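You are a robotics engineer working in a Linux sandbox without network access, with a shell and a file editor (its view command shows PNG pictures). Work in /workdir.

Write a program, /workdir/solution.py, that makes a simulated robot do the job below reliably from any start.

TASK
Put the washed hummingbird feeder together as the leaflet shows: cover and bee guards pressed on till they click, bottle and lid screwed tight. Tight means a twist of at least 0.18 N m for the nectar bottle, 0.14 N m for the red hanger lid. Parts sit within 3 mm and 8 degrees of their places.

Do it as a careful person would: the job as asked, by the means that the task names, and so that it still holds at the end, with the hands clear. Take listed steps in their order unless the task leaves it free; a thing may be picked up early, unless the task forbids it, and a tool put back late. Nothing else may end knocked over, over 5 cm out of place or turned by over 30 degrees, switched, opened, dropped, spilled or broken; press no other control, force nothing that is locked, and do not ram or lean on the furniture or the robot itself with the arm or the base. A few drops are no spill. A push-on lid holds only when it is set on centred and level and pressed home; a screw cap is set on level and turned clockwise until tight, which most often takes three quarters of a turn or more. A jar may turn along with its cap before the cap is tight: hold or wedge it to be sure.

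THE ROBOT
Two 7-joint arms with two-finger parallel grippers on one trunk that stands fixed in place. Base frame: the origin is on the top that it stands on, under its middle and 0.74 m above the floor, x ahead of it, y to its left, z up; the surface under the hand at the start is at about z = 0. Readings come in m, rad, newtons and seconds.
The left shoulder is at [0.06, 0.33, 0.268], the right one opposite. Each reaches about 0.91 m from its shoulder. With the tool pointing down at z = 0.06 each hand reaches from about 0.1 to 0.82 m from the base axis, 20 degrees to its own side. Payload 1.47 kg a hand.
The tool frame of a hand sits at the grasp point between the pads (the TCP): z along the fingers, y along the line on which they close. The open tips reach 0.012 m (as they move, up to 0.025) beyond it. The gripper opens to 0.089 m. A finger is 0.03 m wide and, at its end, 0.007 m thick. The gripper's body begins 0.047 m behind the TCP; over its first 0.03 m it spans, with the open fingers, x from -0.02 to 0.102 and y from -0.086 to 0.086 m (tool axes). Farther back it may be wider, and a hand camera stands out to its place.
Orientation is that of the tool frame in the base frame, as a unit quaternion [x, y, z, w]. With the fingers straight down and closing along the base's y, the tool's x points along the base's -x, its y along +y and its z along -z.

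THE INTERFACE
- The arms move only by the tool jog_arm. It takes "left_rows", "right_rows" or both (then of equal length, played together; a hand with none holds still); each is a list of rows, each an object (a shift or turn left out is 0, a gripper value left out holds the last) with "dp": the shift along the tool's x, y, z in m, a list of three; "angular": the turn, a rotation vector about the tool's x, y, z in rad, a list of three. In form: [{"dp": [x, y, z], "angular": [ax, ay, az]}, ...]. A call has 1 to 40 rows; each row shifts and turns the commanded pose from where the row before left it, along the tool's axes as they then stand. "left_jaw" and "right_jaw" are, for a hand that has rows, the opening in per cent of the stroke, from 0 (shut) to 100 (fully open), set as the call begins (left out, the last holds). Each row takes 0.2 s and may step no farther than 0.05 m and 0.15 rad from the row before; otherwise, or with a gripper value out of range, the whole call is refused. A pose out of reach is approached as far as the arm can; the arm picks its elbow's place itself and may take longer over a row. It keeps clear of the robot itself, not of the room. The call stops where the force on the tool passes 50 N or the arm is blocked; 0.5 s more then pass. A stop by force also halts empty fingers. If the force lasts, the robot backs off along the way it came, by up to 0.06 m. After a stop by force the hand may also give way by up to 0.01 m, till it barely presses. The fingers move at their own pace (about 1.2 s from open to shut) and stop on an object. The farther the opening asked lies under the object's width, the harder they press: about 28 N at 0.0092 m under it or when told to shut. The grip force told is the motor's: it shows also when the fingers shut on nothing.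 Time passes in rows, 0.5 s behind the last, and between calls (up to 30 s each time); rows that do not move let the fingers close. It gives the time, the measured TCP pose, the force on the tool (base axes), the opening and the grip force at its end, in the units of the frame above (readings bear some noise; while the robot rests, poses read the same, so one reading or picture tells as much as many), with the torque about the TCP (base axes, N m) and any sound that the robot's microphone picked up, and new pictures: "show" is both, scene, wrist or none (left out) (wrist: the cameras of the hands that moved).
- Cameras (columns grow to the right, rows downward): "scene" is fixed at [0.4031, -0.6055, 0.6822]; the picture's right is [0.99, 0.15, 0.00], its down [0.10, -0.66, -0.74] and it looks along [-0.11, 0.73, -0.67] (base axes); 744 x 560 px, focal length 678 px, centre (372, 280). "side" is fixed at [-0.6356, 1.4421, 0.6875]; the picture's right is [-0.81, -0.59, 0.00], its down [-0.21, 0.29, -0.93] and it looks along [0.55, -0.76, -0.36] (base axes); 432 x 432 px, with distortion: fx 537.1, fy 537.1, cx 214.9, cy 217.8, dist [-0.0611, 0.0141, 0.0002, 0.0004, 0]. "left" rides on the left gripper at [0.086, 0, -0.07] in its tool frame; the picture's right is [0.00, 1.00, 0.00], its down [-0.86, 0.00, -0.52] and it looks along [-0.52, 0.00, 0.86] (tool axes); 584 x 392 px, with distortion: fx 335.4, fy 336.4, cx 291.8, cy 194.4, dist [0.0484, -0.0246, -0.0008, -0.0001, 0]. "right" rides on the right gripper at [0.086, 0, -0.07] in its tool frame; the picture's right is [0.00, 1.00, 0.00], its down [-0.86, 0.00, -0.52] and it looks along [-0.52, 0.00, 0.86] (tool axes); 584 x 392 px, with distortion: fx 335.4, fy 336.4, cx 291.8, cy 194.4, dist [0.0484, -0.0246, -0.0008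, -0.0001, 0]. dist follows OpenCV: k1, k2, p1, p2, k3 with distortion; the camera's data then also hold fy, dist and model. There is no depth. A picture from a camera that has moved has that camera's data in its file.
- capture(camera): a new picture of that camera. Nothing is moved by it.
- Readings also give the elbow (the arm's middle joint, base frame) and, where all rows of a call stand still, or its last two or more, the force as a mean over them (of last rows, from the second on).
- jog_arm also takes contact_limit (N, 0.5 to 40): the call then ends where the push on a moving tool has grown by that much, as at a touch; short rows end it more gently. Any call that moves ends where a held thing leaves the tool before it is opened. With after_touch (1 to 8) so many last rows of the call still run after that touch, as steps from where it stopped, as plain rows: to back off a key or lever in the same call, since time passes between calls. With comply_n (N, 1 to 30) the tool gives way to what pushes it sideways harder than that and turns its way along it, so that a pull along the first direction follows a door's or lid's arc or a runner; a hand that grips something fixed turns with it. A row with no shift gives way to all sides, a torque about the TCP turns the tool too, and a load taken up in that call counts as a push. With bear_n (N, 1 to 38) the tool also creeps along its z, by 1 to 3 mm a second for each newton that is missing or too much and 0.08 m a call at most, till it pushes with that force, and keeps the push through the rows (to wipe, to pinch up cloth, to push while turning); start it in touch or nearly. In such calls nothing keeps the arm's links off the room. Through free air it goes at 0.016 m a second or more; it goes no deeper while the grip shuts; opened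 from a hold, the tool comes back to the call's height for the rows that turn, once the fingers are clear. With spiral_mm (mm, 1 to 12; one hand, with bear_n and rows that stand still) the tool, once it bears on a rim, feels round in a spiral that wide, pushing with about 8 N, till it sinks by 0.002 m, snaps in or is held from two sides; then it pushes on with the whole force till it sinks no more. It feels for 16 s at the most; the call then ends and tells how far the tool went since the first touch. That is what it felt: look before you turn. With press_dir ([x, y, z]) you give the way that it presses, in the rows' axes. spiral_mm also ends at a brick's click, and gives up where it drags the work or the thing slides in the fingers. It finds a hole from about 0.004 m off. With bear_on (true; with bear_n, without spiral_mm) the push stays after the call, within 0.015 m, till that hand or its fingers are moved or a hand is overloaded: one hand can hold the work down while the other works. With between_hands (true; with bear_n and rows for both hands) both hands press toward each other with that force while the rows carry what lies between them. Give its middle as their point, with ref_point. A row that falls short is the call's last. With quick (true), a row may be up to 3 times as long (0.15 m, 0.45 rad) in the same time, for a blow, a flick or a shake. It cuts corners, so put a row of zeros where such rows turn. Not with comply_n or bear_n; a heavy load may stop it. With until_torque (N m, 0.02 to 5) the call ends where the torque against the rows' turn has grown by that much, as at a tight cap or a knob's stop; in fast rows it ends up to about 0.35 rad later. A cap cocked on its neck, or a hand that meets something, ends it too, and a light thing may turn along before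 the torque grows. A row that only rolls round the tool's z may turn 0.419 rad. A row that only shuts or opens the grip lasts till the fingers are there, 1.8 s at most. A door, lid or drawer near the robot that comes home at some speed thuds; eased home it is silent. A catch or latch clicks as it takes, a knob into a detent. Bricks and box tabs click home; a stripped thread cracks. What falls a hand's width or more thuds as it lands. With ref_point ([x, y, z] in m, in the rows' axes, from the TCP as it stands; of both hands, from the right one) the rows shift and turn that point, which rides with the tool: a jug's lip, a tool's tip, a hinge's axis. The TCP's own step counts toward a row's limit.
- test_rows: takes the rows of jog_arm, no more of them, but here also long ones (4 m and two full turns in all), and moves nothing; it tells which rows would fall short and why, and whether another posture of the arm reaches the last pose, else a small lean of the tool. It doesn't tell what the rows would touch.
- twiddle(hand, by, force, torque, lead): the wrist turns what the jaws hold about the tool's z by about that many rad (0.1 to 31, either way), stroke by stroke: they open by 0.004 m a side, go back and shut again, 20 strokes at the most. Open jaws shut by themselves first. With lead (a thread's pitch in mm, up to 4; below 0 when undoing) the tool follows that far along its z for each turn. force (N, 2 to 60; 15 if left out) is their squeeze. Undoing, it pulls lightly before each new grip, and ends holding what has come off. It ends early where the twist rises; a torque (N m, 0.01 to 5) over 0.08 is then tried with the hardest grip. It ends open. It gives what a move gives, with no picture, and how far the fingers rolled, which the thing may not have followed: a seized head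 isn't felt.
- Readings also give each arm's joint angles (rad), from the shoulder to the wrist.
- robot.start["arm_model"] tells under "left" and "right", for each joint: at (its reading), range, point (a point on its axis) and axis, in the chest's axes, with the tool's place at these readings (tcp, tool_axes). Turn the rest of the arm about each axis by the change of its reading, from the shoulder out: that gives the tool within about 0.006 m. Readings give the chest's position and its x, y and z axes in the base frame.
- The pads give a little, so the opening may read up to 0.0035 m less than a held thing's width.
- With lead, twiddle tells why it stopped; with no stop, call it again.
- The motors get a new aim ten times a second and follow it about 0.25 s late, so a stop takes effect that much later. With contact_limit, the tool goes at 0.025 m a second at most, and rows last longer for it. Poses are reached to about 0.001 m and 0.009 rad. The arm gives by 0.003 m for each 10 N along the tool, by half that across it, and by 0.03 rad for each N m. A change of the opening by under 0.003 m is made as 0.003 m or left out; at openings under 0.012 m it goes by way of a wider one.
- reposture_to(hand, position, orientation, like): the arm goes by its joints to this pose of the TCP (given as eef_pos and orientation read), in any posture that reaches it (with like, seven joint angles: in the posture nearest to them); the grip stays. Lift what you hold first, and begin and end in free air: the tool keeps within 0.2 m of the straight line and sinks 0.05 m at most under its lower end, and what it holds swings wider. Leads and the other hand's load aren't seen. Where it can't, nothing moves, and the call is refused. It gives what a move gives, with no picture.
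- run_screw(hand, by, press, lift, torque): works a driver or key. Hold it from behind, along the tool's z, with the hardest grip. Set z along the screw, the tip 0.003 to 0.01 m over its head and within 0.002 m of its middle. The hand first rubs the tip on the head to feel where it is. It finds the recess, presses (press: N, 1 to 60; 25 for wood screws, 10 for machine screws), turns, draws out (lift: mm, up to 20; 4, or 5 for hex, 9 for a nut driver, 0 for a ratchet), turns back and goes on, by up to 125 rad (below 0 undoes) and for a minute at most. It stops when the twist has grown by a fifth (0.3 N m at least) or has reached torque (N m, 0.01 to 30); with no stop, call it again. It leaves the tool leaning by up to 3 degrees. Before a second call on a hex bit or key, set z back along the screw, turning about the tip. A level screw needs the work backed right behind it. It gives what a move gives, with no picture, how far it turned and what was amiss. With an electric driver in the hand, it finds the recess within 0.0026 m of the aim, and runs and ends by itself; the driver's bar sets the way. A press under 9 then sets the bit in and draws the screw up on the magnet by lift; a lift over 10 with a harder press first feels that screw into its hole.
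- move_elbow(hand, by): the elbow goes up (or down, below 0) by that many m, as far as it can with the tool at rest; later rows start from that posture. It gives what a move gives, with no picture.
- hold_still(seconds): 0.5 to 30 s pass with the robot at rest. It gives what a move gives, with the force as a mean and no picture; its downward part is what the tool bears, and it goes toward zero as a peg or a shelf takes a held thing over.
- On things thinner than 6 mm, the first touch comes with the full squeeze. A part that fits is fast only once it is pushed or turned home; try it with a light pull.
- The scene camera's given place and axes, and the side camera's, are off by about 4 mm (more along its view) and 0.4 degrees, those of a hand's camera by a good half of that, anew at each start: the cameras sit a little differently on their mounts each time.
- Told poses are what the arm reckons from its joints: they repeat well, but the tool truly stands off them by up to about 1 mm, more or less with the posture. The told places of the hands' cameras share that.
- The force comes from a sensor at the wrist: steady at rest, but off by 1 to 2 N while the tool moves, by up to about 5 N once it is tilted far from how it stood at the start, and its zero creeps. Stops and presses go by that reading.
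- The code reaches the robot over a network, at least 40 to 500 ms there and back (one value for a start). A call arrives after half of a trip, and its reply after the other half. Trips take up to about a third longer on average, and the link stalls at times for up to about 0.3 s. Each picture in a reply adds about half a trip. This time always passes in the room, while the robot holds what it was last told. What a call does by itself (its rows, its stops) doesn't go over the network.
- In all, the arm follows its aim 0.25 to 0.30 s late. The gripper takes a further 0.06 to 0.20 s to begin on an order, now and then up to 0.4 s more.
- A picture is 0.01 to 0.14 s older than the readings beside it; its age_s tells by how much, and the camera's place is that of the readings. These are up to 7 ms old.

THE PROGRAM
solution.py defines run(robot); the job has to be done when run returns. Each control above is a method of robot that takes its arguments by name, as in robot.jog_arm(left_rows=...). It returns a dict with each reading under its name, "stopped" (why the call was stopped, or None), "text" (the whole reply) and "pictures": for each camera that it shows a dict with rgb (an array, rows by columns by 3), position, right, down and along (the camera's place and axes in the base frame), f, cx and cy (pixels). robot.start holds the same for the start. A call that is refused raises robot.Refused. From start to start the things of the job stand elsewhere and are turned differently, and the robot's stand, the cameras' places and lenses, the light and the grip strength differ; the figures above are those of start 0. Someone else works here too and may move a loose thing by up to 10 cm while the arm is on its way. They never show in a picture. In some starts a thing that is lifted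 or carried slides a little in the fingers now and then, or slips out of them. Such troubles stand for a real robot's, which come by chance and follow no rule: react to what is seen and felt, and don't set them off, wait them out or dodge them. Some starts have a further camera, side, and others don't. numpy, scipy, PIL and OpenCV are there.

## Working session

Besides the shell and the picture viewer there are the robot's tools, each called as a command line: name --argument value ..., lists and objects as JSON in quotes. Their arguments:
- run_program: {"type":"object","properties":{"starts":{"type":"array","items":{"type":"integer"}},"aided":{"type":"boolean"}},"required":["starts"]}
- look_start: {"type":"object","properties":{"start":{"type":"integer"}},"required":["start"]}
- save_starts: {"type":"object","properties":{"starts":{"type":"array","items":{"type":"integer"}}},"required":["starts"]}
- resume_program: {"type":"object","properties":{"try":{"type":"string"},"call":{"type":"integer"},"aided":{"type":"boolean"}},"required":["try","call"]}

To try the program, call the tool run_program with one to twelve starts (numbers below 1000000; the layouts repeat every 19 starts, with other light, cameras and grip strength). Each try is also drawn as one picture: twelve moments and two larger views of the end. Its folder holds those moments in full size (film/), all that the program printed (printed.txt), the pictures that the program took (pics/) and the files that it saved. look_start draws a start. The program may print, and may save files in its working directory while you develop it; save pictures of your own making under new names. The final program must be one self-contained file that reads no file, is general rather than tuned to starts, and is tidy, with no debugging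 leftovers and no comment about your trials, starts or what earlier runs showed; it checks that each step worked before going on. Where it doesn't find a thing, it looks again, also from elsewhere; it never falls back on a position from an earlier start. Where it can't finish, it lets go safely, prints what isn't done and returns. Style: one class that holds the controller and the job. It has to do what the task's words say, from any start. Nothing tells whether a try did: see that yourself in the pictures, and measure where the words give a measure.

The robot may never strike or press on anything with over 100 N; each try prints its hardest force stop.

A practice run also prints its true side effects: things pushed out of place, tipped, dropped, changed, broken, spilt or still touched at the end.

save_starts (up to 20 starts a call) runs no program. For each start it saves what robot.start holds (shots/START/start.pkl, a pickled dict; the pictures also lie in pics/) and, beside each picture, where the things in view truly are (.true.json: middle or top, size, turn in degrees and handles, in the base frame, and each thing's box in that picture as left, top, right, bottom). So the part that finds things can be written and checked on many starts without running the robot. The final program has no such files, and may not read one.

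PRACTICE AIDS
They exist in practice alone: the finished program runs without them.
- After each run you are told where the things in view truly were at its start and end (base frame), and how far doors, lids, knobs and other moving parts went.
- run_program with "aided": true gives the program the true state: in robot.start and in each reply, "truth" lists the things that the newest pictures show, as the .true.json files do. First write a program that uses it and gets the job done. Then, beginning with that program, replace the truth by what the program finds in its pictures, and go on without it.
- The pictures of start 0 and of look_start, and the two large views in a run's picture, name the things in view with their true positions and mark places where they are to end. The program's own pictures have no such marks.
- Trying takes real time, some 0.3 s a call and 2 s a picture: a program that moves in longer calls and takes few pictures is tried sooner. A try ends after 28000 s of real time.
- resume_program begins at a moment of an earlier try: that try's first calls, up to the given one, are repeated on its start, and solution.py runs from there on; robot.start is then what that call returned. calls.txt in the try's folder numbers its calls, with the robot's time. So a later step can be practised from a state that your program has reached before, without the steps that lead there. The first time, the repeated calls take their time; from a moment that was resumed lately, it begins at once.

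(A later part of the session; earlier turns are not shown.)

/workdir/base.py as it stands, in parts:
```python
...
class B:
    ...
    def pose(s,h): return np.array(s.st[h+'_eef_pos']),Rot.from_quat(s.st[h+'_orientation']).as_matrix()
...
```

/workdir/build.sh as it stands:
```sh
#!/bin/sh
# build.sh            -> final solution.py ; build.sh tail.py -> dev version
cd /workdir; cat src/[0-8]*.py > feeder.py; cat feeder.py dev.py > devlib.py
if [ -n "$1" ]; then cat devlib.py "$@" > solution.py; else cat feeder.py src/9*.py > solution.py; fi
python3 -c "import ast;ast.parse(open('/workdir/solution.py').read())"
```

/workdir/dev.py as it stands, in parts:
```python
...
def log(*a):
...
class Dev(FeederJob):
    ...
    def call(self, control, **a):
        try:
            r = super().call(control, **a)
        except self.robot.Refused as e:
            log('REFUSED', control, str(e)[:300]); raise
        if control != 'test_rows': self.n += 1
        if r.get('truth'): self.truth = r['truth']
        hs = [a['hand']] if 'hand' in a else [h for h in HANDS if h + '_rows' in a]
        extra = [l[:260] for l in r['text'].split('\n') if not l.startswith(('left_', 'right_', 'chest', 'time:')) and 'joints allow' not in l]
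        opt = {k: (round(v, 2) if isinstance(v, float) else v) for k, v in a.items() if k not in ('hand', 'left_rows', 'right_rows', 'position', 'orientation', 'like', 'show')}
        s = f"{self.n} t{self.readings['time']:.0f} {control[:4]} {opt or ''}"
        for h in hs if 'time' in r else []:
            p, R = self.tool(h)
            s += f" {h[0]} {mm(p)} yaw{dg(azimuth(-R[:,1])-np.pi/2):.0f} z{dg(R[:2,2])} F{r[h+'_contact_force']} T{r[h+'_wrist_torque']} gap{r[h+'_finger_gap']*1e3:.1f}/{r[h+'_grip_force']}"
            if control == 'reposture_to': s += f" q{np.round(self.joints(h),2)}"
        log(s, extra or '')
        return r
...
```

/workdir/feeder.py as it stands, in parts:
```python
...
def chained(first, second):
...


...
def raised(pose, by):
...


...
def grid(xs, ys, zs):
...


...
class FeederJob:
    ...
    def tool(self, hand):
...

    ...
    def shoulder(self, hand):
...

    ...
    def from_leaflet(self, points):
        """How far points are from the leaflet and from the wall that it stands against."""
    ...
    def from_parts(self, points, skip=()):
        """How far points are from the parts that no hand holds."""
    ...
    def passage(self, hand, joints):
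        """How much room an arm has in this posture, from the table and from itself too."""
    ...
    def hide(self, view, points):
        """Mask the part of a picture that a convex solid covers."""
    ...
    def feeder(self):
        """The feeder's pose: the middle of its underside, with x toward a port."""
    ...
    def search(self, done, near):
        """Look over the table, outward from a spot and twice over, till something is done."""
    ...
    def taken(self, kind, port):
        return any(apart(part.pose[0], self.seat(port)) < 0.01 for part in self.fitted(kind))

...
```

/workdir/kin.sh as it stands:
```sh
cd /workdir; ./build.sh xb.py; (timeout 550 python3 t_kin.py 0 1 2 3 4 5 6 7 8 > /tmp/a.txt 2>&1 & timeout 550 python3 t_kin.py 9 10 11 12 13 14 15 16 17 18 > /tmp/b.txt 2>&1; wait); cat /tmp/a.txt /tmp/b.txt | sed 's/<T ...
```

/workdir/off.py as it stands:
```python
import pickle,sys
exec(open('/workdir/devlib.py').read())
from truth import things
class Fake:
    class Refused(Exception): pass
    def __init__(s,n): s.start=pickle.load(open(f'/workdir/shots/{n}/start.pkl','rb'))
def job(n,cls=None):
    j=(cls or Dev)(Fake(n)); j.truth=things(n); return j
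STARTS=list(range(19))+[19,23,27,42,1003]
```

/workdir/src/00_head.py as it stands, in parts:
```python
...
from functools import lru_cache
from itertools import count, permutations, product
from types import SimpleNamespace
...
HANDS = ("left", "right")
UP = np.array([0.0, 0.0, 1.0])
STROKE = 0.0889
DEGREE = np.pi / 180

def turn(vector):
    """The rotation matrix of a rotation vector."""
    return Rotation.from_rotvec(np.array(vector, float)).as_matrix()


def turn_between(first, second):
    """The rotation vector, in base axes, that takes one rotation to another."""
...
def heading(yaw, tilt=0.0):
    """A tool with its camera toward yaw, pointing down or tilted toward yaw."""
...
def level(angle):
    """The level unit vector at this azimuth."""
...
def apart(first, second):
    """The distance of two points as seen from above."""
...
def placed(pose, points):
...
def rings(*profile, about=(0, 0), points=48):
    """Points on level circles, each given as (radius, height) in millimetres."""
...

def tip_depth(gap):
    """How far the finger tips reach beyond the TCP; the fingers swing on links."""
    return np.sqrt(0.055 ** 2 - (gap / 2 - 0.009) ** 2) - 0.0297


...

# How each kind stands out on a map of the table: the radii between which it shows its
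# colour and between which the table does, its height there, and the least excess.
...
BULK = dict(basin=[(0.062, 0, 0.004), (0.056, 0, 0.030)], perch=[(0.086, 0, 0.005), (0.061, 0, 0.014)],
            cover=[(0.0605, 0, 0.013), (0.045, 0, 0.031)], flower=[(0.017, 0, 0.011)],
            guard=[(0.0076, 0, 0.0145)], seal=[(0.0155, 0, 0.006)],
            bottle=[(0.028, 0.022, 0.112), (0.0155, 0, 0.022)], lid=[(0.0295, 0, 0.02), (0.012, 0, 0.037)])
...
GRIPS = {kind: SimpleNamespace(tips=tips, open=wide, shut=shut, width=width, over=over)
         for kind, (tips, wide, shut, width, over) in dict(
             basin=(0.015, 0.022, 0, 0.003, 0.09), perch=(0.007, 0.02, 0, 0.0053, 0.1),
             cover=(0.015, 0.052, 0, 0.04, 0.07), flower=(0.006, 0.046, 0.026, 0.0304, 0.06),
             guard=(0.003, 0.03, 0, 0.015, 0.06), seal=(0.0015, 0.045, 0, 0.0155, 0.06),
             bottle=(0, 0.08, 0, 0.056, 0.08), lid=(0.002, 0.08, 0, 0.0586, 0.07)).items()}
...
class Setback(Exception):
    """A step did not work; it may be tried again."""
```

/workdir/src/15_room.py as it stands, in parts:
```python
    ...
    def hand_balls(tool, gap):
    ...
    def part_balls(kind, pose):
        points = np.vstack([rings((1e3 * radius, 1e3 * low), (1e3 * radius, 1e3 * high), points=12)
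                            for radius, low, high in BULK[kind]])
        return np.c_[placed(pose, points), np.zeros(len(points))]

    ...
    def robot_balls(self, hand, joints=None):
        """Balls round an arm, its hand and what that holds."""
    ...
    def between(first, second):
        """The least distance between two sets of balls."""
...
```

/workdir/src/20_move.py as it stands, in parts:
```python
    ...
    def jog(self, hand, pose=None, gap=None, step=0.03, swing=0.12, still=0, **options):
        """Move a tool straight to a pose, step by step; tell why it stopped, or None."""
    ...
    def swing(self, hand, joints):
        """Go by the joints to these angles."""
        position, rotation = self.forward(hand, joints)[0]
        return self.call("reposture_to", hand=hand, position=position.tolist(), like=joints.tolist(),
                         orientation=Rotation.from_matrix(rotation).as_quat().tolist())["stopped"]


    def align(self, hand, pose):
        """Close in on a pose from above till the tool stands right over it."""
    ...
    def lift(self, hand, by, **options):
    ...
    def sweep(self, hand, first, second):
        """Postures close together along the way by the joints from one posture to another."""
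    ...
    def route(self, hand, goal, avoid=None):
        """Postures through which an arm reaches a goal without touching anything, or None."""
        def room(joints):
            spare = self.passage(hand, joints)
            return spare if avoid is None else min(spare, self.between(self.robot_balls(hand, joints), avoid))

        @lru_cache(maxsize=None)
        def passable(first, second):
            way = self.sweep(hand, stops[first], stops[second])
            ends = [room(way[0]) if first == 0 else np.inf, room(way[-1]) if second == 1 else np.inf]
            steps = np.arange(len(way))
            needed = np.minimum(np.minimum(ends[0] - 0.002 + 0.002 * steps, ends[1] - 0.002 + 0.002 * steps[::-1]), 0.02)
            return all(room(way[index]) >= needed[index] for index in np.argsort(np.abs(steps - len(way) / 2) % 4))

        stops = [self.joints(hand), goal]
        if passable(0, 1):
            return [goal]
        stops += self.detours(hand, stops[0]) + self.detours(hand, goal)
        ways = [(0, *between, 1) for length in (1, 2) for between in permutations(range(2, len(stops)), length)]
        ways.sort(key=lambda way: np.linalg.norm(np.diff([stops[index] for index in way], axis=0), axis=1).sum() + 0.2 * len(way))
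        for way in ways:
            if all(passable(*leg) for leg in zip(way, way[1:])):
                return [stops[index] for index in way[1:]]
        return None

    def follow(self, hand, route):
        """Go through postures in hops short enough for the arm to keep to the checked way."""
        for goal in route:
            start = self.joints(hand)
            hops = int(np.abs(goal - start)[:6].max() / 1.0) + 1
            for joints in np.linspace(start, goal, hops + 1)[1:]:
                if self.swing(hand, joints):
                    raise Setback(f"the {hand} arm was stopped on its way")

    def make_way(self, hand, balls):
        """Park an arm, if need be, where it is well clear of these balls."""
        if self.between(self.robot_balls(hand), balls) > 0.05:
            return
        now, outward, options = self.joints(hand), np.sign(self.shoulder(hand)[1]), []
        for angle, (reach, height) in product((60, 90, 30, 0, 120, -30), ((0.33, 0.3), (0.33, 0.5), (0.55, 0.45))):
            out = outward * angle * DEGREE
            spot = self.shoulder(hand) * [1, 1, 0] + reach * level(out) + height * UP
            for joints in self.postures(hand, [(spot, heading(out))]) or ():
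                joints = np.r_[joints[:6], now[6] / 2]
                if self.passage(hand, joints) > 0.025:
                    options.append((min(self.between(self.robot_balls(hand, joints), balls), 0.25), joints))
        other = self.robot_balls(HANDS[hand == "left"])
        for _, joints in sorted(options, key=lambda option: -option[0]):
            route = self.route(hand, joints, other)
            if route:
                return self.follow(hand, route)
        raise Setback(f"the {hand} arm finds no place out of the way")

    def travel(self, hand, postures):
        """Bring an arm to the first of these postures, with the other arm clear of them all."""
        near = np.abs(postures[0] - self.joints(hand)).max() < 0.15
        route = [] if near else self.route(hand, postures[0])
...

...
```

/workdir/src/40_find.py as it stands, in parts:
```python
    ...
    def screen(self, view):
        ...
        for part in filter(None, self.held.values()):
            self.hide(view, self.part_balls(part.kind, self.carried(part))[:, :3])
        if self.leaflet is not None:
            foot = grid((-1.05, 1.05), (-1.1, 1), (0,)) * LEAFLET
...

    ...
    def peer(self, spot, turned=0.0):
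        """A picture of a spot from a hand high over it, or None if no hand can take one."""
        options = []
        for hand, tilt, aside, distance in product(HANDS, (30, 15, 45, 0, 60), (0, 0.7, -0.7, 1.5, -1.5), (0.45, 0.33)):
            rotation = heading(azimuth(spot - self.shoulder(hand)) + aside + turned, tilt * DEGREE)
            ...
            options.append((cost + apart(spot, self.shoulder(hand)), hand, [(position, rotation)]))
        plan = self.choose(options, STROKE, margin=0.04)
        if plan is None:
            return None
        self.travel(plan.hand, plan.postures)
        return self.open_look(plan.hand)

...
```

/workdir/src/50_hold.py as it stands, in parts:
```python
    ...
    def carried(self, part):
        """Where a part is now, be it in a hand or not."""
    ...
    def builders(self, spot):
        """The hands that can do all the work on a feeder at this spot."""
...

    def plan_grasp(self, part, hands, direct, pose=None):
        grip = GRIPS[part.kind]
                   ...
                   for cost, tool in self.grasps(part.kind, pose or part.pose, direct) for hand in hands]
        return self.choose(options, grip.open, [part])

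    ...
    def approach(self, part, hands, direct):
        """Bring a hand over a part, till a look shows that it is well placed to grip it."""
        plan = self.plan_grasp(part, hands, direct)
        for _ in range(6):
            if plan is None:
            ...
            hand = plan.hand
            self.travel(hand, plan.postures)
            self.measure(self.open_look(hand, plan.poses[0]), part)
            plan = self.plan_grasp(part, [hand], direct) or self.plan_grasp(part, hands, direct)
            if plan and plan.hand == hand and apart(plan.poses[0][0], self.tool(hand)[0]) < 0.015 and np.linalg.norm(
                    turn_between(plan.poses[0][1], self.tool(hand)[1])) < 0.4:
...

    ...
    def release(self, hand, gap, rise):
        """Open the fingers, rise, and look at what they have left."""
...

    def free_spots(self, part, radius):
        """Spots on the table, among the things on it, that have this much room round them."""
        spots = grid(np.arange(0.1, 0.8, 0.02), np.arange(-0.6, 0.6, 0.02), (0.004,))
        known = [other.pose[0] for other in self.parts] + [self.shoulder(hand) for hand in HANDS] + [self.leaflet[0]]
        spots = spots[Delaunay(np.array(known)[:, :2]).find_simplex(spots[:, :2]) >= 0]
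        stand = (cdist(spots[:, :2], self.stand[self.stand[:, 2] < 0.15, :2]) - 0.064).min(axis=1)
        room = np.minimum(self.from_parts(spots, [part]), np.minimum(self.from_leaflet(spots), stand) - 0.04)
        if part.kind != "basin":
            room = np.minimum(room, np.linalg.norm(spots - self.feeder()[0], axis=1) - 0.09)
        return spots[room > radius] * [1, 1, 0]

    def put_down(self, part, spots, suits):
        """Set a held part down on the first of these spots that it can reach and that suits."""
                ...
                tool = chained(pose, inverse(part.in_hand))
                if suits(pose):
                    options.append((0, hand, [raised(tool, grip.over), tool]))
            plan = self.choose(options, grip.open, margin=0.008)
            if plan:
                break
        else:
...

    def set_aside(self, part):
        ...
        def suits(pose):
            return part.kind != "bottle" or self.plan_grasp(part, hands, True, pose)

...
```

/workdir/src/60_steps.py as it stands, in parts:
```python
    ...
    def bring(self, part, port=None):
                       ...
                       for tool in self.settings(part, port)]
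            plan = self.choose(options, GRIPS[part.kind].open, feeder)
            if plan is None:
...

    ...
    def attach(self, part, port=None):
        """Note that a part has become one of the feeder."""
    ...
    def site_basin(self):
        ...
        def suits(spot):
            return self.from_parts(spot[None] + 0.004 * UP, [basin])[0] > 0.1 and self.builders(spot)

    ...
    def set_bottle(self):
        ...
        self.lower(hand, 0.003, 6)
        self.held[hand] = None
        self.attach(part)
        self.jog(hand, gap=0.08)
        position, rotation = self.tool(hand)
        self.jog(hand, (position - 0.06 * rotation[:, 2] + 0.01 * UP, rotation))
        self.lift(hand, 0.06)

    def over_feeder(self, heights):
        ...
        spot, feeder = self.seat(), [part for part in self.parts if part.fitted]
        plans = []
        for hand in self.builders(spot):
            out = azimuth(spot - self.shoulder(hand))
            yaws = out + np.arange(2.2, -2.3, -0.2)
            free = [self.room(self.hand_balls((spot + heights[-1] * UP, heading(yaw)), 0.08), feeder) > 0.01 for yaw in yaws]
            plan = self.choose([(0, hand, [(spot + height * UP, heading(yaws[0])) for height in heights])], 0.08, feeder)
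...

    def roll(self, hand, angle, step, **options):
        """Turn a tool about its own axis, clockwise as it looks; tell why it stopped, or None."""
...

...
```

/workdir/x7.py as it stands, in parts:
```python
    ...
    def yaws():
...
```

View /workdir/pics/a.png

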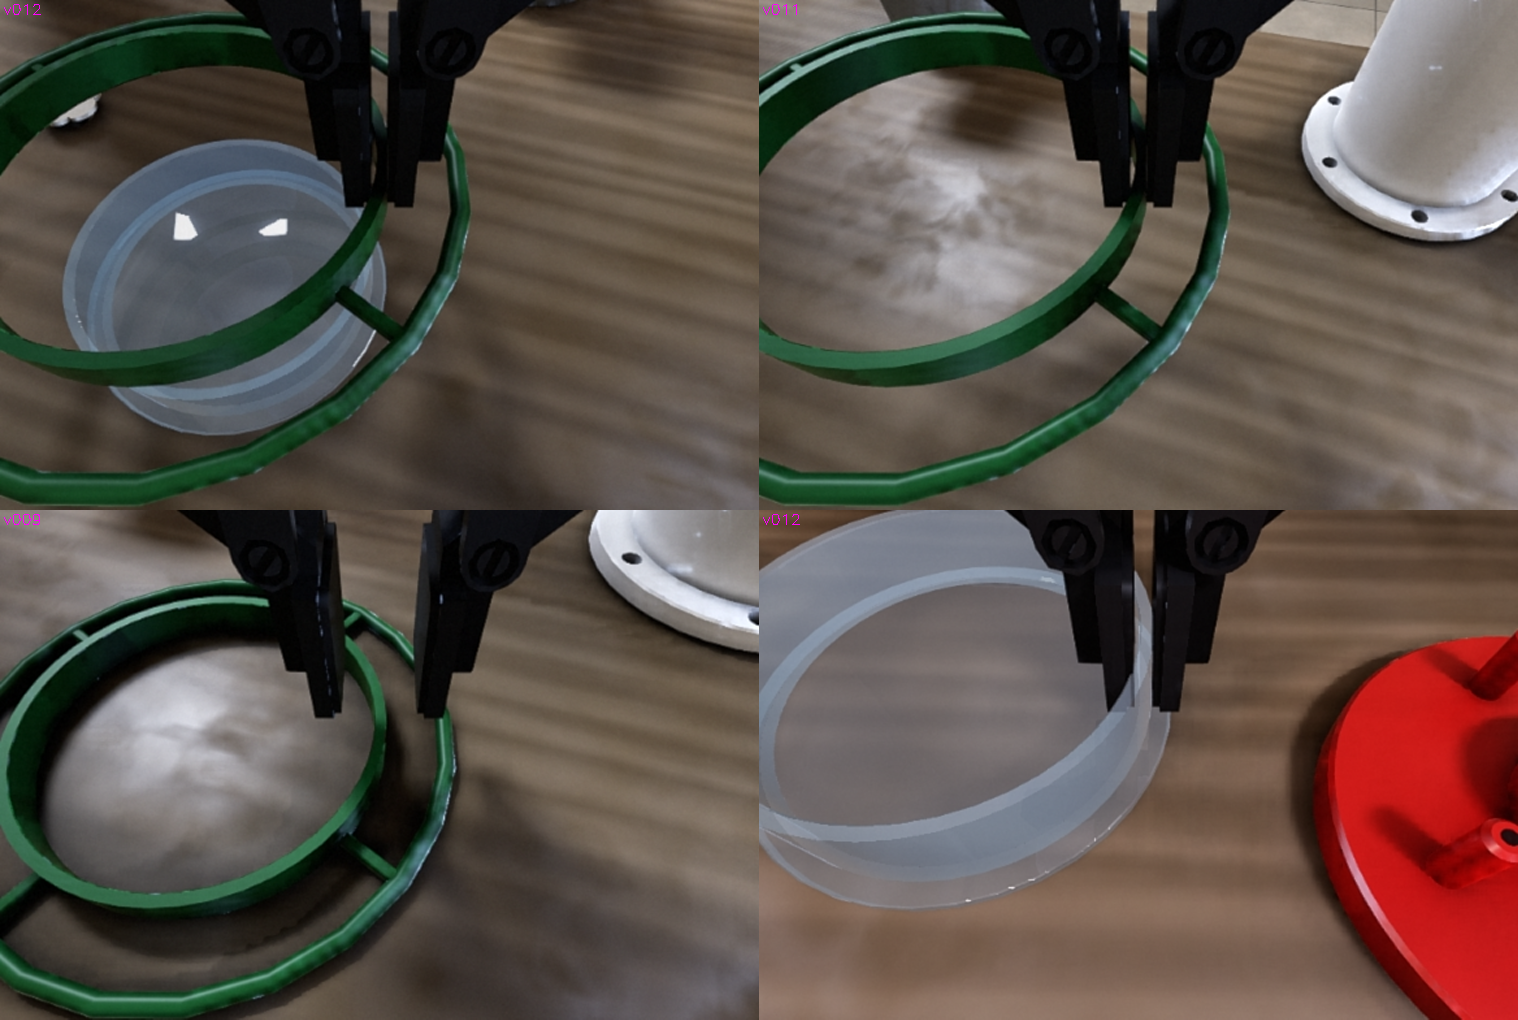

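```bash
cd /workdir; python3 - <<'EOF'
import re
def sub(f, a, b, n=1):
    s=open('src/'+f).read(); assert s.count(a)>=1, (f,a); open('src/'+f,'w').write(s.replace(a,b) if n==0 else s.replace(a,b,n))
sub('00_head.py','basin=(0.015, 0.022, 0, 0.003, 0.09)','basin=(0.015, 0.022, 0, 0.0053, 0.09)')
sub('00_head.py','from itertools import count, permutations, product','from itertools import count, islice, permutations, product')
sub('00_head.py','''# How each kind stands out on a map''','''# The perch's band and rail, cut into convex pieces.
PERCH_PIECES = [rings(*product(radii, heights), points=24).reshape(4, 24, 3)[:, [k - 1, k]].reshape(-1, 3)
                for radii, heights in (((57, 61), (0, 14)), ((79.5, 86), (-1, 5))) for k in range(24)]

# How each kind stands out on a map''')
sub('40_find.py','''            self.hide(view, self.part_balls(part.kind, self.carried(part))[:, :3])
''','''            for piece in PERCH_PIECES if part.kind == "perch" else [bulk_points(part.kind)]:
                self.hide(view, placed(self.carried(part), piece))
''')
sub('15_room.py','''        points = np.vstack([rings((1e3 * radius, 1e3 * low), (1e3 * radius, 1e3 * high), points=12)
                            for radius, low, high in BULK[kind]])
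''','''        points = bulk_points(kind)
''')
sub('00_head.py','''def tip_depth(gap):''','''@lru_cache(maxsize=None)
def bulk_points(kind):
    """Points on the edges of the cylinders that enclose a part."""
    return np.vstack([rings((1e3 * radius, 1e3 * low), (1e3 * radius, 1e3 * high), points=24)
                      for radius, low, high in BULK[kind]])


def tip_depth(gap):''')
sub('20_move.py','''        return self.call("reposture_to", hand=hand, position=position.tolist(), like=joints.tolist(),
                         orientation=Rotation.from_matrix(rotation).as_quat().tolist())["stopped"]


''','''        try:
            reply = self.call("reposture_to", hand=hand, position=position.tolist(), like=joints.tolist(),
                              orientation=Rotation.from_matrix(rotation).as_quat().tolist())
        except self.robot.Refused:
            if np.abs(joints - self.joints(hand)).max() < 0.2:
                raise
            self.swing(hand, (self.joints(hand) + joints) / 2)
            return self.swing(hand, joints)
        if reply["stopped"]:
            raise Setback(f"the {hand} arm was stopped on its way")

''')
sub('20_move.py','''                if self.swing(hand, joints):
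                    raise Setback(f"the {hand} arm was stopped on its way")
''','''                self.swing(hand, joints)
''')
sub('20_move.py','''                    options.append((min(self.between(self.robot_balls(hand, joints), balls), 0.25), joints))
        other = self.robot_balls(HANDS[hand == "left"])
        for _, joints in sorted(options, key=lambda option: -option[0]):''','''                    crowding = max(0.09 - self.between(self.robot_balls(hand, joints), balls), 0)
                    options.append((100 * crowding + abs(angle - 55) / 50 + height, joints))
        other = self.robot_balls(HANDS[hand == "left"])
        for _, joints in sorted(options, key=lambda option: option[0]):''')
s=open('src/20_move.py').read(); i=s.index('    def travel(')
open('src/20_move.py','w').write(s[:i]+'''    def travel(self, plan):
        """Bring an arm to the first posture of a plan, with the other arm clear of them all."""
        stops = [self.joints(plan.hand), *plan.route, *plan.postures]
        way = [joints for leg in zip(stops, stops[1:]) for joints in self.sweep(plan.hand, *leg)[::-4]]
        self.make_way(HANDS[plan.hand == "left"], np.vstack([self.robot_balls(plan.hand, joints) for joints in way]))
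        self.follow(plan.hand, plan.route)

    def plans(self, options, gap, skip=(), margin=0.001):
        """Those of these (cost, hand, tool poses) that are free and in reach, the cheapest first."""
        ranked = []
        for cost, hand, poses in options:
            room = min(self.room(self.hand_balls(pose, gap), skip) for pose in poses)
            twist = np.linalg.norm(turn_between(self.tool(hand)[1], poses[0][1]))
            if room > margin:
                ranked.append((cost + 0.1 * twist + 60 * max(0.012 - room, 0), hand, poses))
        for _, hand, poses in sorted(ranked, key=lambda option: option[0]):
            postures = self.postures(hand, poses)
            if postures:
                yield SimpleNamespace(hand=hand, poses=poses, postures=postures)

    def choose(self, plans):
        """The first of these plans to which the arm finds a way, or None."""
        for plan in islice(plans, 15):
            near = np.abs(plan.postures[0] - self.joints(plan.hand)).max() < 0.15
            plan.route = [] if near else self.route(plan.hand, plan.postures[0])
            if plan.route is not None:
                return plan
        return None
''')
sub('40_find.py','''        plan = self.choose(options, STROKE, margin=0.04)
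        if plan is None:
            return None
        self.travel(plan.hand, plan.postures)''','''        plan = self.choose(self.plans(options, STROKE, margin=0.04))
        if plan is None:
            return None
        self.travel(plan)''')
sub('50_hold.py','def plan_grasp(self, part, hands, direct, pose=None):','def grasp_plans(self, part, hands, direct, pose=None):')
sub('50_hold.py','return self.choose(options, grip.open, [part])','return self.plans(options, grip.open, [part])')
sub('50_hold.py','plan = self.plan_grasp(part, hands, direct)\n','plan = self.choose(self.grasp_plans(part, hands, direct))\n')
sub('50_hold.py','''            plan = self.plan_grasp(part, [hand], direct) or self.plan_grasp(part, hands, direct)
''','''            plan = (self.choose(self.grasp_plans(part, [hand], direct))
                    or self.choose(self.grasp_plans(part, hands, direct)))
''')
sub('50_hold.py','self.travel(hand, plan.postures)','self.travel(plan)',0)
sub('60_steps.py','self.travel(hand, plan.postures)','self.travel(plan)',0)
sub('50_hold.py','plan = self.choose(options, grip.open, margin=0.008)','plan = self.choose(self.plans(options, grip.open, margin=0.008))')
sub('50_hold.py','self.plan_grasp(part, hands, True, pose)','any(self.grasp_plans(part, hands, True, pose))')
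sub('60_steps.py','plan = self.choose(options, GRIPS[part.kind].open, feeder)','plan = self.choose(self.plans(options, GRIPS[part.kind].open, feeder))')
sub('60_steps.py','''        self.held[hand] = None
        self.attach(part)
        self.jog(hand, gap=0.08)
        position, rotation = self.tool(hand)
        self.jog(hand, (position - 0.06 * rotation[:, 2] + 0.01 * UP, rotation))
        self.lift(hand, 0.06)
''','''        self.release(hand, 0.08, 0.07)
        self.attach(part)
''')
sub('60_steps.py','''        plans = []
        for hand in self.builders(spot):''','''        options = []
        for hand in self.builders(spot):''')
s=open('src/60_steps.py').read(); i=s.index('            free = [self.room'); k=s.index('    def roll(')
open('src/60_steps.py','w').write(s[:i]+'''            room = min(self.room(self.hand_balls((spot + heights[-1] * UP, heading(yaw)), 0.08), feeder) for yaw in yaws)
            if room > 0.01:
                options.append((apart(self.tool(hand)[0], spot), hand,
                                [(spot + height * UP, heading(yaws[0])) for height in heights]))
        plan = self.choose(self.plans(options, 0.08, feeder))
        if plan is None:
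            raise Setback("no hand has room to turn over the feeder")
        return plan

'''+s[k:])
sub('60_steps.py','[basin])[0] > 0.1 and','[basin])[0] > 0.096 and')
EOF
python3 - <<'EOF'
s=open('/workdir/dev.py').read()
s=s.replace("log('REFUSED', control, str(e)[:300])","log('REFUSED', control, str(e)[:300], np.round(a.get('like', 0), 2), np.round(a.get('position', 0), 3))")
open('/workdir/dev.py','w').write(s)
EOF
sh kin.sh
```

```text
0 5s hops54 (0.005, 'other', 'guard') peL coL flL flL flL flL guL guR guR guR seR boR liR OK
1 6s hops58 (0.02, 'leaf', 'flower') baL (->[0.4  0.18] d0.03) peL coR flL flL flL flL guL guL guL guL seL boR liL OK
2 6s hops63 (0.041, 'other', 'lid') peL coL flL flL flL flL guL guL guL guR[stage t0] (->[0.32 0.12] d0.11) guL seL boR[stage t0] (->[ 0.3  -0.04] d0.09) boL liL OK
3 5s hops55 (0.024, 'leaf', 'guard') peL coL flL flL flL flL guL guL guL guL seL boL liL OK
4 8s hops69 (0.018, 'leaf', 'guard') peL coR[stage t33] (->[ 0.62 -0.18] d0.21) coR flL flL flL flL guL[stage t12] (->[0.62 0.14] d0.13) guL guL guL guL seL boR liL[stage t33] (->[0.54 0.14] d0.33) liL OK
5 5s hops56 (0.014, 'leaf', 'flower') peL coL flL flL flR flL guL guL guL guL seL boL[stage t0] (->[ 0.22 -0.16] d0.15) boL liL OK
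6 8s hops64 (0.018, 'leaf', 'flower') peL coL flL flL flL flR guL guL guL[stage t12] (->[0.6 0.1] d0.15) guL guL[stage t45] (->[0.6 0.1] d0.28) guL seR[stage t22] (->[ 0.62 -0.16] d0.20) seR boR[stage t0] (->[ 0.68 -0.12] d0.06) boR liR OK
7 4s hops59 (0.013, 'leaf', 'guard') peR coR flL flL flL flL guL guL guR guR seR boR liR OK
8 5s hops55 (0.02, 'stand', 'lid') peL coL flR[stage t0] (->[0.3 0.1] d0.19) flL flL flL flL guL guL guL guL seL boR[stage t0] (->[ 0.3  -0.05] d0.07) boL liL OK
9 8s hops66 (0.013, 'leaf', 'guard') peL coR flR flR flR flR guL guR guL guL[stage t22] (->[0.62 0.14] d0.21) guL seR boR[stage t0] (->[ 0.59 -0.26] d0.03) boR liL OK
10 6s hops57 (0.023, 'leaf', 'guard') baL (->[0.34 0.26] d0.01) peL coL flL flL flL flL guL guL guL guL seL boR[stage t0] (->[0.43 0.04] d0.07) boL liL OK
11 8s hops77 (0.014, 'leaf', 'guard') peL[stage t0] (->[0.28 0.36] d0.07) peR coR flR flL[stage t0] (->[0.38 0.16] d0.17) flR flL[stage t0] (->[0.38 0.16] d0.23) flR flL[stage t0] (->[0.38 0.16] d0.29) flR guR guR guR guR seR boR liR OK
12 9s hops82 (0.008, 'stand', 'seal') baL (->[0.4  0.36] d0.04) peL coL flL flL flL flL guL guL guR[stage t0] (->[0.34 0.16] d0.16) guL guL seL[stage t45] (->[ 0.14 -0.12] d0.09) seL boR[stage t0] (->[ 0.41 -0.12] d0.03) boL liL OK
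13 9s hops72 (-0.003, 'other', 'flower') peL coL flL flR flR flR guR guL guL[stage t33] (->[0.6 0.1] d0.25) guL guL[stage t33] (->[0.6  0.12] d0.23) guL seL[stage t22] (->[ 0.6 -0.1] d0.18) seL boR liR OK
14 15s hops61 (-0.058, 'other', 'flower') peL coL flL flL flL flR[stage t12] (->[0.1  0.18] d0.04) flR guR guR guL guL seR[stage t12] (->[ 0.64 -0.2 ] d0.13) seR boL liL OK
15 6s hops67 (0.0, 'leaf', '') peL[stage t22] (->[ 0.3  -0.08] d0.54) peL coL flL flL flL flR[stage t22] (->[ 0.62 -0.16] d0.20) flR guR guR guL guL seL boR liR OK
16 5s hops58 (0.012, 'stand', 'seal') baL (->[0.34 0.34] d0.05) peL coR[stage t0] (->[0.3  0.14] d0.11) coL flL flL flL flL guL guL guL guL seL boL liL OK
17 5s hops56 (0.01, 'leaf', 'flower') peL coL flL flL flL flL guL guL guL guL seR boR liL OK
18 6s hops66 (0.003, 'stand', 'guard') baL (->[0.32 0.2 ] d0.09) peL coL flL flL flL flL guL guL guL[stage t45] (->[ 0.12 -0.2 ] d0.06) guL guR seR boR liR OK
```

```bash
cd /workdir; python3 - <<'EOF'
s=open('src/20_move.py').read(); i=s.index('    def make_way('); k=s.index('    def plans(')
s=s[:i]+'''    def parking(self, hand, balls):
        """The route, empty if none is needed, that takes an arm well clear of these balls; or None."""
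        def clear(joints):
            own = self.robot_balls(hand, joints)
            return self.between(own[3:], balls) if self.between(own, balls) > 0.012 else 0

        now, outward, options = self.joints(hand), np.sign(self.shoulder(hand)[1]), []
        if clear(now) > 0.05:
            return []
        for angle, (reach, height) in product(range(-30, 121, 30), ((0.33, 0.3), (0.33, 0.5), (0.55, 0.45))):
            out = outward * angle * DEGREE
            spot = self.shoulder(hand) * [1, 1, 0] + reach * level(out) + height * UP
            for joints in self.postures(hand, [(spot, heading(out))]) or ():
                joints = np.r_[joints[:6], now[6] / 2]
                if self.passage(hand, joints) > 0.025 and clear(joints) > 0.02:
                    options.append((100 * max(0.09 - clear(joints), 0) + abs(angle - 55) / 50 + height, joints))
        other = self.robot_balls(other_hand(hand))
        routes = (self.route(hand, joints, other) for _, joints in sorted(options, key=lambda option: option[0])[:5])
        return next(filter(None, routes), None)

'''+s[k:]
i=s.index('    def choose(')
s=s[:i]+'''    def choose(self, plans):
        """The first of these plans for which both arms find their ways, or None."""
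        for plan in islice(plans, 20):
            hand, now = plan.hand, self.joints(plan.hand)
            plan.route = [] if np.abs(plan.postures[0] - now).max() < 0.15 else self.route(hand, plan.postures[0])
            if plan.route is not None:
                stops = [now, *plan.route, *plan.postures]
                way = [joints for leg in zip(stops, stops[1:]) for joints in self.sweep(hand, *leg)[::-2]]
                plan.parking = self.parking(other_hand(hand), np.vstack([self.robot_balls(hand, joints) for joints in way]))
                if plan.parking is not None:
                    return plan
        return None

    def travel(self, plan):
        """Bring an arm to the first posture of a plan, once the other one is out of its way."""
        self.follow(other_hand(plan.hand), plan.parking)
        self.follow(plan.hand, plan.route)
'''
open('src/20_move.py','w').write(s)
s=open('src/00_head.py').read()
s=s.replace('''def turn(vector):''','''def other_hand(hand):
    return HANDS[hand == "left"]


def turn(vector):''',1)
open('src/00_head.py','w').write(s)
EOF
sh kin.sh
```

```text
0 4s hops47 (0.007, 'other', 'cover') peL coL flL flL flL flL guL guR guR guR seR boR liR OK
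1 5s hops60 (0.017, 'other', 'bottle') baL (->[0.4  0.18] d0.03) peL coR flL flL flL flL guL guL guL guL seL boR liL OK
2 6s hops61 (0.016, 'other', 'guard') peL coL flL flL flL flL guL guL guL guR[stage t0] (->[0.32 0.12] d0.11) guL seL boR[stage t0] (->[ 0.3  -0.04] d0.09) boL liL OK
3 4s hops54 (0.024, 'leaf', 'guard') peL coL flL flL flL flL guL guL guL guL seL boL liL OK
4 8s hops69 (0.018, 'leaf', 'guard') peL coR[stage t33] (->[ 0.62 -0.18] d0.21) coR flL flL flL flL guL[stage t12] (->[0.62 0.14] d0.13) guL guL guL guL seL boR liL[stage t33] (->[0.54 0.14] d0.33) liL OK
5 5s hops54 (-0.007, 'other', 'bottle') peL coL flL flL flR flL guL guL guL guL seL boL[stage t0] (->[ 0.22 -0.16] d0.15) boL liL OK
6 8s hops64 (0.018, 'leaf', 'flower') peL coL flL flL flL flR guL guL guL[stage t12] (->[0.6 0.1] d0.15) guL guL[stage t45] (->[0.6 0.1] d0.28) guL seR[stage t22] (->[ 0.62 -0.16] d0.20) seR boR[stage t0] (->[ 0.68 -0.12] d0.06) boR liR OK
7 4s hops56 (-0.007, 'other', 'flower') peR coR flL flL flL flL guL guL guR guR seR boR liR OK
8 5s hops59 (-0.005, 'other', 'cover') peL coL flR[stage t0] (->[0.3 0.1] d0.19) flL flL flL flL guL guL guL guL seL boR[stage t0] (->[ 0.3  -0.05] d0.07) boL liL OK
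9 8s hops66 (0.013, 'leaf', 'guard') peL coR flR flR flR flR guL guR guL guL[stage t22] (->[0.62 0.14] d0.21) guL seR boR[stage t0] (->[ 0.59 -0.26] d0.03) boR liL OK
10 5s hops57 (0.023, 'leaf', 'guard') baL (->[0.34 0.26] d0.01) peL coL flL flL flL flL guL guL guL guL seL boR[stage t0] (->[0.43 0.04] d0.07) boL liL OK
11 7s hops72 (-0.004, 'other', 'guard') peL[stage t0] (->[0.28 0.36] d0.07) peR coR flR flL[stage t0] (->[0.38 0.16] d0.17) flR flL[stage t0] (->[0.38 0.16] d0.23) flR flL[stage t0] (->[0.38 0.16] d0.29) flR guR guR guR guR seR boR liR OK
12 7s hops73 (-0.004, 'other', 'seal') baL (->[0.4  0.36] d0.04) peL coL flL flL flL flL guL guL guR[stage t0] (->[0.34 0.16] d0.16) guL guL seL[stage t45] (->[ 0.14 -0.12] d0.09) seL boR[stage t0] (->[ 0.41 -0.12] d0.03) boL liL OK
13 9s hops72 (-0.003, 'other', 'flower') peL coL flL flR flR flR guR guL guL[stage t33] (->[0.6 0.1] d0.25) guL guL[stage t33] (->[0.6  0.12] d0.23) guL seL[stage t22] (->[ 0.6 -0.1] d0.18) seL boR liR OK
14 64s hops29 (-0.008, 'other', 'flower') peL coL flL flL flL flR[stage t55] (->[0.1  0.18] d0.04) <flower: there is no room to grip the flower> flR[stage t12] (->[0.1  0.18] d0.00) <flower: there is no room to grip the flower> flR[stage t12] (->[0.1  0.18] d0.00) <flower: there is no room to grip the flower> flR[stage t12] (->[0.1  0.18] d0.00) <flower: there is no room to grip the flower> FAIL
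15 7s hops67 (0.0, 'leaf', '') peL[stage t22] (->[ 0.3  -0.08] d0.54) peL coL flL flL flL flR[stage t22] (->[ 0.62 -0.16] d0.20) flR guR guR guL guL seL boR liR OK
16 5s hops56 (0.012, 'stand', 'seal') baL (->[0.34 0.34] d0.05) peL coR[stage t0] (->[0.3  0.14] d0.11) coL flL flL flL flL guL guL guL guL seL boL liL OK
17 5s hops52 (0.001, 'other', 'lid') peL coL flL flL flL flL guL guL guL guR seR boR liL OK
18 6s hops63 (0.001, 'other', 'guard') baL (->[0.32 0.2 ] d0.09) peL coL flL flL flL flL guL guL guL[stage t45] (->[ 0.12 -0.2 ] d0.06) guL guR seR boR liR OK
```

```bash
cd /workdir; cat > ed.py <<'EOF'
def sub(f, a, b, n=1):
    s=open('/workdir/src/'+f).read(); assert s.count(a)>=1, (f,a); open('/workdir/src/'+f,'w').write(s.replace(a,b) if n==0 else s.replace(a,b,n))
def put(f, name, text):
    """replace method `name` (with its decorators) by text"""
    import re
    s=open('/workdir/src/'+f).read()
    m=re.search(r'(    @\w+\n)?    def '+name+r'\(.*?\n(?=\n    (def |@|# --)|\Z)', s, re.S); assert m,(f,name)
    open('/workdir/src/'+f,'w').write(s[:m.start()]+text.strip('\n')+'\n'+s[m.end():] if text.strip() else s[:m.start()]+s[m.end()+1:])
EOF
python3 - <<'EOF'
from ed import *
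sub('20_move.py','return self.between(own[3:], balls) if self.between(own, balls) > 0.012 else 0','return min(self.between(own[3:], balls), 1.7 * self.between(own[:3], balls))')
put('50_hold.py','free_spots','''
    def free_spots(self, part, radius):
        """Spots on the table, among the things on it, that have this much room round them."""
        spots = grid(np.arange(0.1, 0.8, 0.02), np.arange(-0.6, 0.6, 0.02), (0.004,))
        known = [other.pose[0] for other in self.parts] + [self.shoulder(hand) for hand in HANDS] + [self.leaflet[0]]
        spots = spots[Delaunay(np.array(known)[:, :2]).find_simplex(spots[:, :2]) >= 0]
        stand = cdist(spots[:, :2], self.stand[self.stand[:, 2] < 0.15, :2]).min(axis=1)
        room = np.min([self.from_parts(spots, [part]), self.from_leaflet(spots) - 0.04, stand - 0.13], axis=0)
        if part.kind != "basin":
            room = np.minimum(room, np.linalg.norm(spots - self.feeder()[0], axis=1) - 0.09)
        return spots[room > radius] * [1, 1, 0]
''')
sub('50_hold.py','''                if suits(pose):
                    options.append((0, hand, [raised(tool, grip.over), tool]))
            plan = self.choose(self.plans(options, grip.open, margin=0.008))
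''','''                options.append((0, hand, [raised(tool, grip.over), tool]))
            plan = self.choose(plan for plan in self.plans(options, grip.open, margin=0.008)
                               if suits(chained(plan.poses[-1], part.in_hand)))
''')
sub('50_hold.py','return part.kind != "bottle" or any(','return any(')
EOF
sh kin.sh
```

```text
0 5s hops54 (0.005, 'other', 'guard') peL coL flL flL flL flL guL guR guR guR seR boR liR OK
1 5s hops59 (0.02, 'leaf', 'flower') baL (->[0.4  0.18] d0.03) peL coR flL flL flL flL guL guL guL guL seL boR liL OK
2 6s hops61 (0.029, 'other', 'lid') peL coL flL flL flL flL guL guL guL guR[stage t0] (->[0.32 0.12] d0.11) guL seL boR[stage t0] (->[ 0.3  -0.04] d0.09) boL liL OK
3 4s hops54 (0.024, 'leaf', 'guard') peL coL flL flL flL flL guL guL guL guL seL boL liL OK
4 8s hops69 (0.018, 'leaf', 'guard') peL coR[stage t33] (->[ 0.62 -0.18] d0.21) coR flL flL flL flL guL[stage t12] (->[0.62 0.14] d0.13) guL guL guL guL seL boR liL[stage t33] (->[0.54 0.14] d0.33) liL OK
5 19s hops45 (0.014, 'leaf', 'flower') peL coL flL flL flR flL guL guL guL guL seL boL[stage t0] (->[ 0.2  -0.09] d0.11) <bottle: there is no room to grip the bottle> boL[stage t0] (->[ 0.2  -0.09] d0.00) <bottle: there is no room to grip the bottle> boL[stage t0] (->[ 0.2  -0.09] d0.00) <bottle: there is no room to grip the bottle> boL[stage t0] (->[ 0.2  -0.09] d0.00) <bottle: there is no room to grip the bottle> FAIL
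6 8s hops64 (0.018, 'leaf', 'flower') peL coL flL flL flL flR guL guL guL[stage t12] (->[0.6 0.1] d0.15) guL guL[stage t45] (->[0.6 0.1] d0.28) guL seR[stage t22] (->[ 0.62 -0.16] d0.20) seR boR[stage t0] (->[ 0.68 -0.12] d0.06) boR liR OK
7 4s hops59 (0.013, 'leaf', 'guard') peR coR flL flL flL flL guL guL guR guR seR boR liR OK
8 5s hops58 (0.007, 'other', 'flower') peL coL flR[stage t0] (->[0.3 0.1] d0.19) flL flL flL flL guL guL guL guL seL boR[stage t0] (->[ 0.3  -0.05] d0.07) boL liL OK
9 8s hops66 (0.013, 'leaf', 'guard') peL coR flR flR flR flR guL guR guL guL[stage t22] (->[0.62 0.14] d0.21) guL seR boR[stage t0] (->[ 0.59 -0.26] d0.03) boR liL OK
10 5s hops57 (0.023, 'leaf', 'guard') baL (->[0.34 0.26] d0.01) peL coL flL flL flL flL guL guL guL guL seL boR[stage t0] (->[0.43 0.04] d0.07) boL liL OK
11 7s hops73 (0.014, 'leaf', 'guard') peL[stage t0] (->[0.32 0.36] d0.05) peR coR flR flL[stage t0] (->[0.38 0.16] d0.17) flR flL[stage t0] (->[0.38 0.16] d0.23) flR flL[stage t0] (->[0.38 0.16] d0.29) flR guR guR guR guR seR boR liR OK
12 7s hops71 (0.008, 'stand', 'seal') baL (->[0.4  0.36] d0.04) peL coL flL flL flL flL guL guL guR[stage t0] (->[0.34 0.16] d0.16) guL guL seL[stage t45] (->[ 0.12 -0.16] d0.12) seL boL[stage t0] (->[ 0.41 -0.12] d0.03) boL liL OK
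13 9s hops72 (-0.003, 'other', 'flower') peL coL flL flR flR flR guR guL guL[stage t33] (->[0.6 0.1] d0.25) guL guL[stage t33] (->[0.6  0.12] d0.23) guL seL[stage t22] (->[ 0.6 -0.1] d0.18) seL boR liR OK
14 24s hops59 (0.004, 'other', 'flower') peL coL flL flL flL flR[stage t55] (->[0.12 0.16] d0.07) flR guR guR guL guL seR[stage t12] (->[ 0.64 -0.2 ] d0.13) seR boL liL OK
15 7s hops67 (0.0, 'leaf', '') peL[stage t22] (->[ 0.3  -0.08] d0.54) peL coL flL flL flL flR[stage t22] (->[ 0.62 -0.16] d0.20) flR guR guR guL guL seL boR liR OK
16 5s hops56 (0.012, 'stand', 'seal') baL (->[0.34 0.34] d0.05) peL coR[stage t0] (->[0.3  0.14] d0.11) coL flL flL flL flL guL guL guL guL seL boL liL OK
17 4s hops51 (0.01, 'leaf', 'flower') peL coL flL flL flL flL guL guL guL guR seR boR liL OK
18 6s hops63 (0.003, 'stand', 'guard') baL (->[0.32 0.2 ] d0.09) peL coL flL flL flL flL guL guL guL[stage t45] (->[ 0.14 -0.18] d0.09) guL guR seR boR liR OK
```

```bash
cd /workdir; python3 - <<'EOF'
from ed import *
sub('50_hold.py','return any(self.grasp_plans(part, hands, True, pose))','return self.choose(self.grasp_plans(part, hands, True, pose))')
EOF
python3 t_kin.py 5 > /dev/null; ./build.sh xb.py;  python3 t_kin.py 5 12 14; ./build.sh xr.py
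```

```text
5 6s hops55 (0.014, 'leaf', 'flower') peL coL flL flL flR flL guL guL guL guL seL boL[stage t0] (->[ 0.26 -0.16] d0.19) boL liL <The feeder is put together.>
12 7s hops71 (0.008, 'stand', 'seal') baL (->[0.4  0.36] d0.04) peL coL flL flL flL flL guL guL guR[stage t0] (->[0.34 0.16] d0.16) guL guL seL[stage t45] (->[ 0.12 -0.16] d0.12) seL boL[stage t0] (->[ 0.41 -0.12] d0.03) boL liL <The feeder is put together.>
14 22s hops59 (0.004, 'other', 'flower') peL coL flL flL flL flR[stage t55] (->[0.12 0.16] d0.07) flR guR guR guL guL seR[stage t12] (->[ 0.64 -0.2 ] d0.13) seR boL liL <The feeder is put together.>
```

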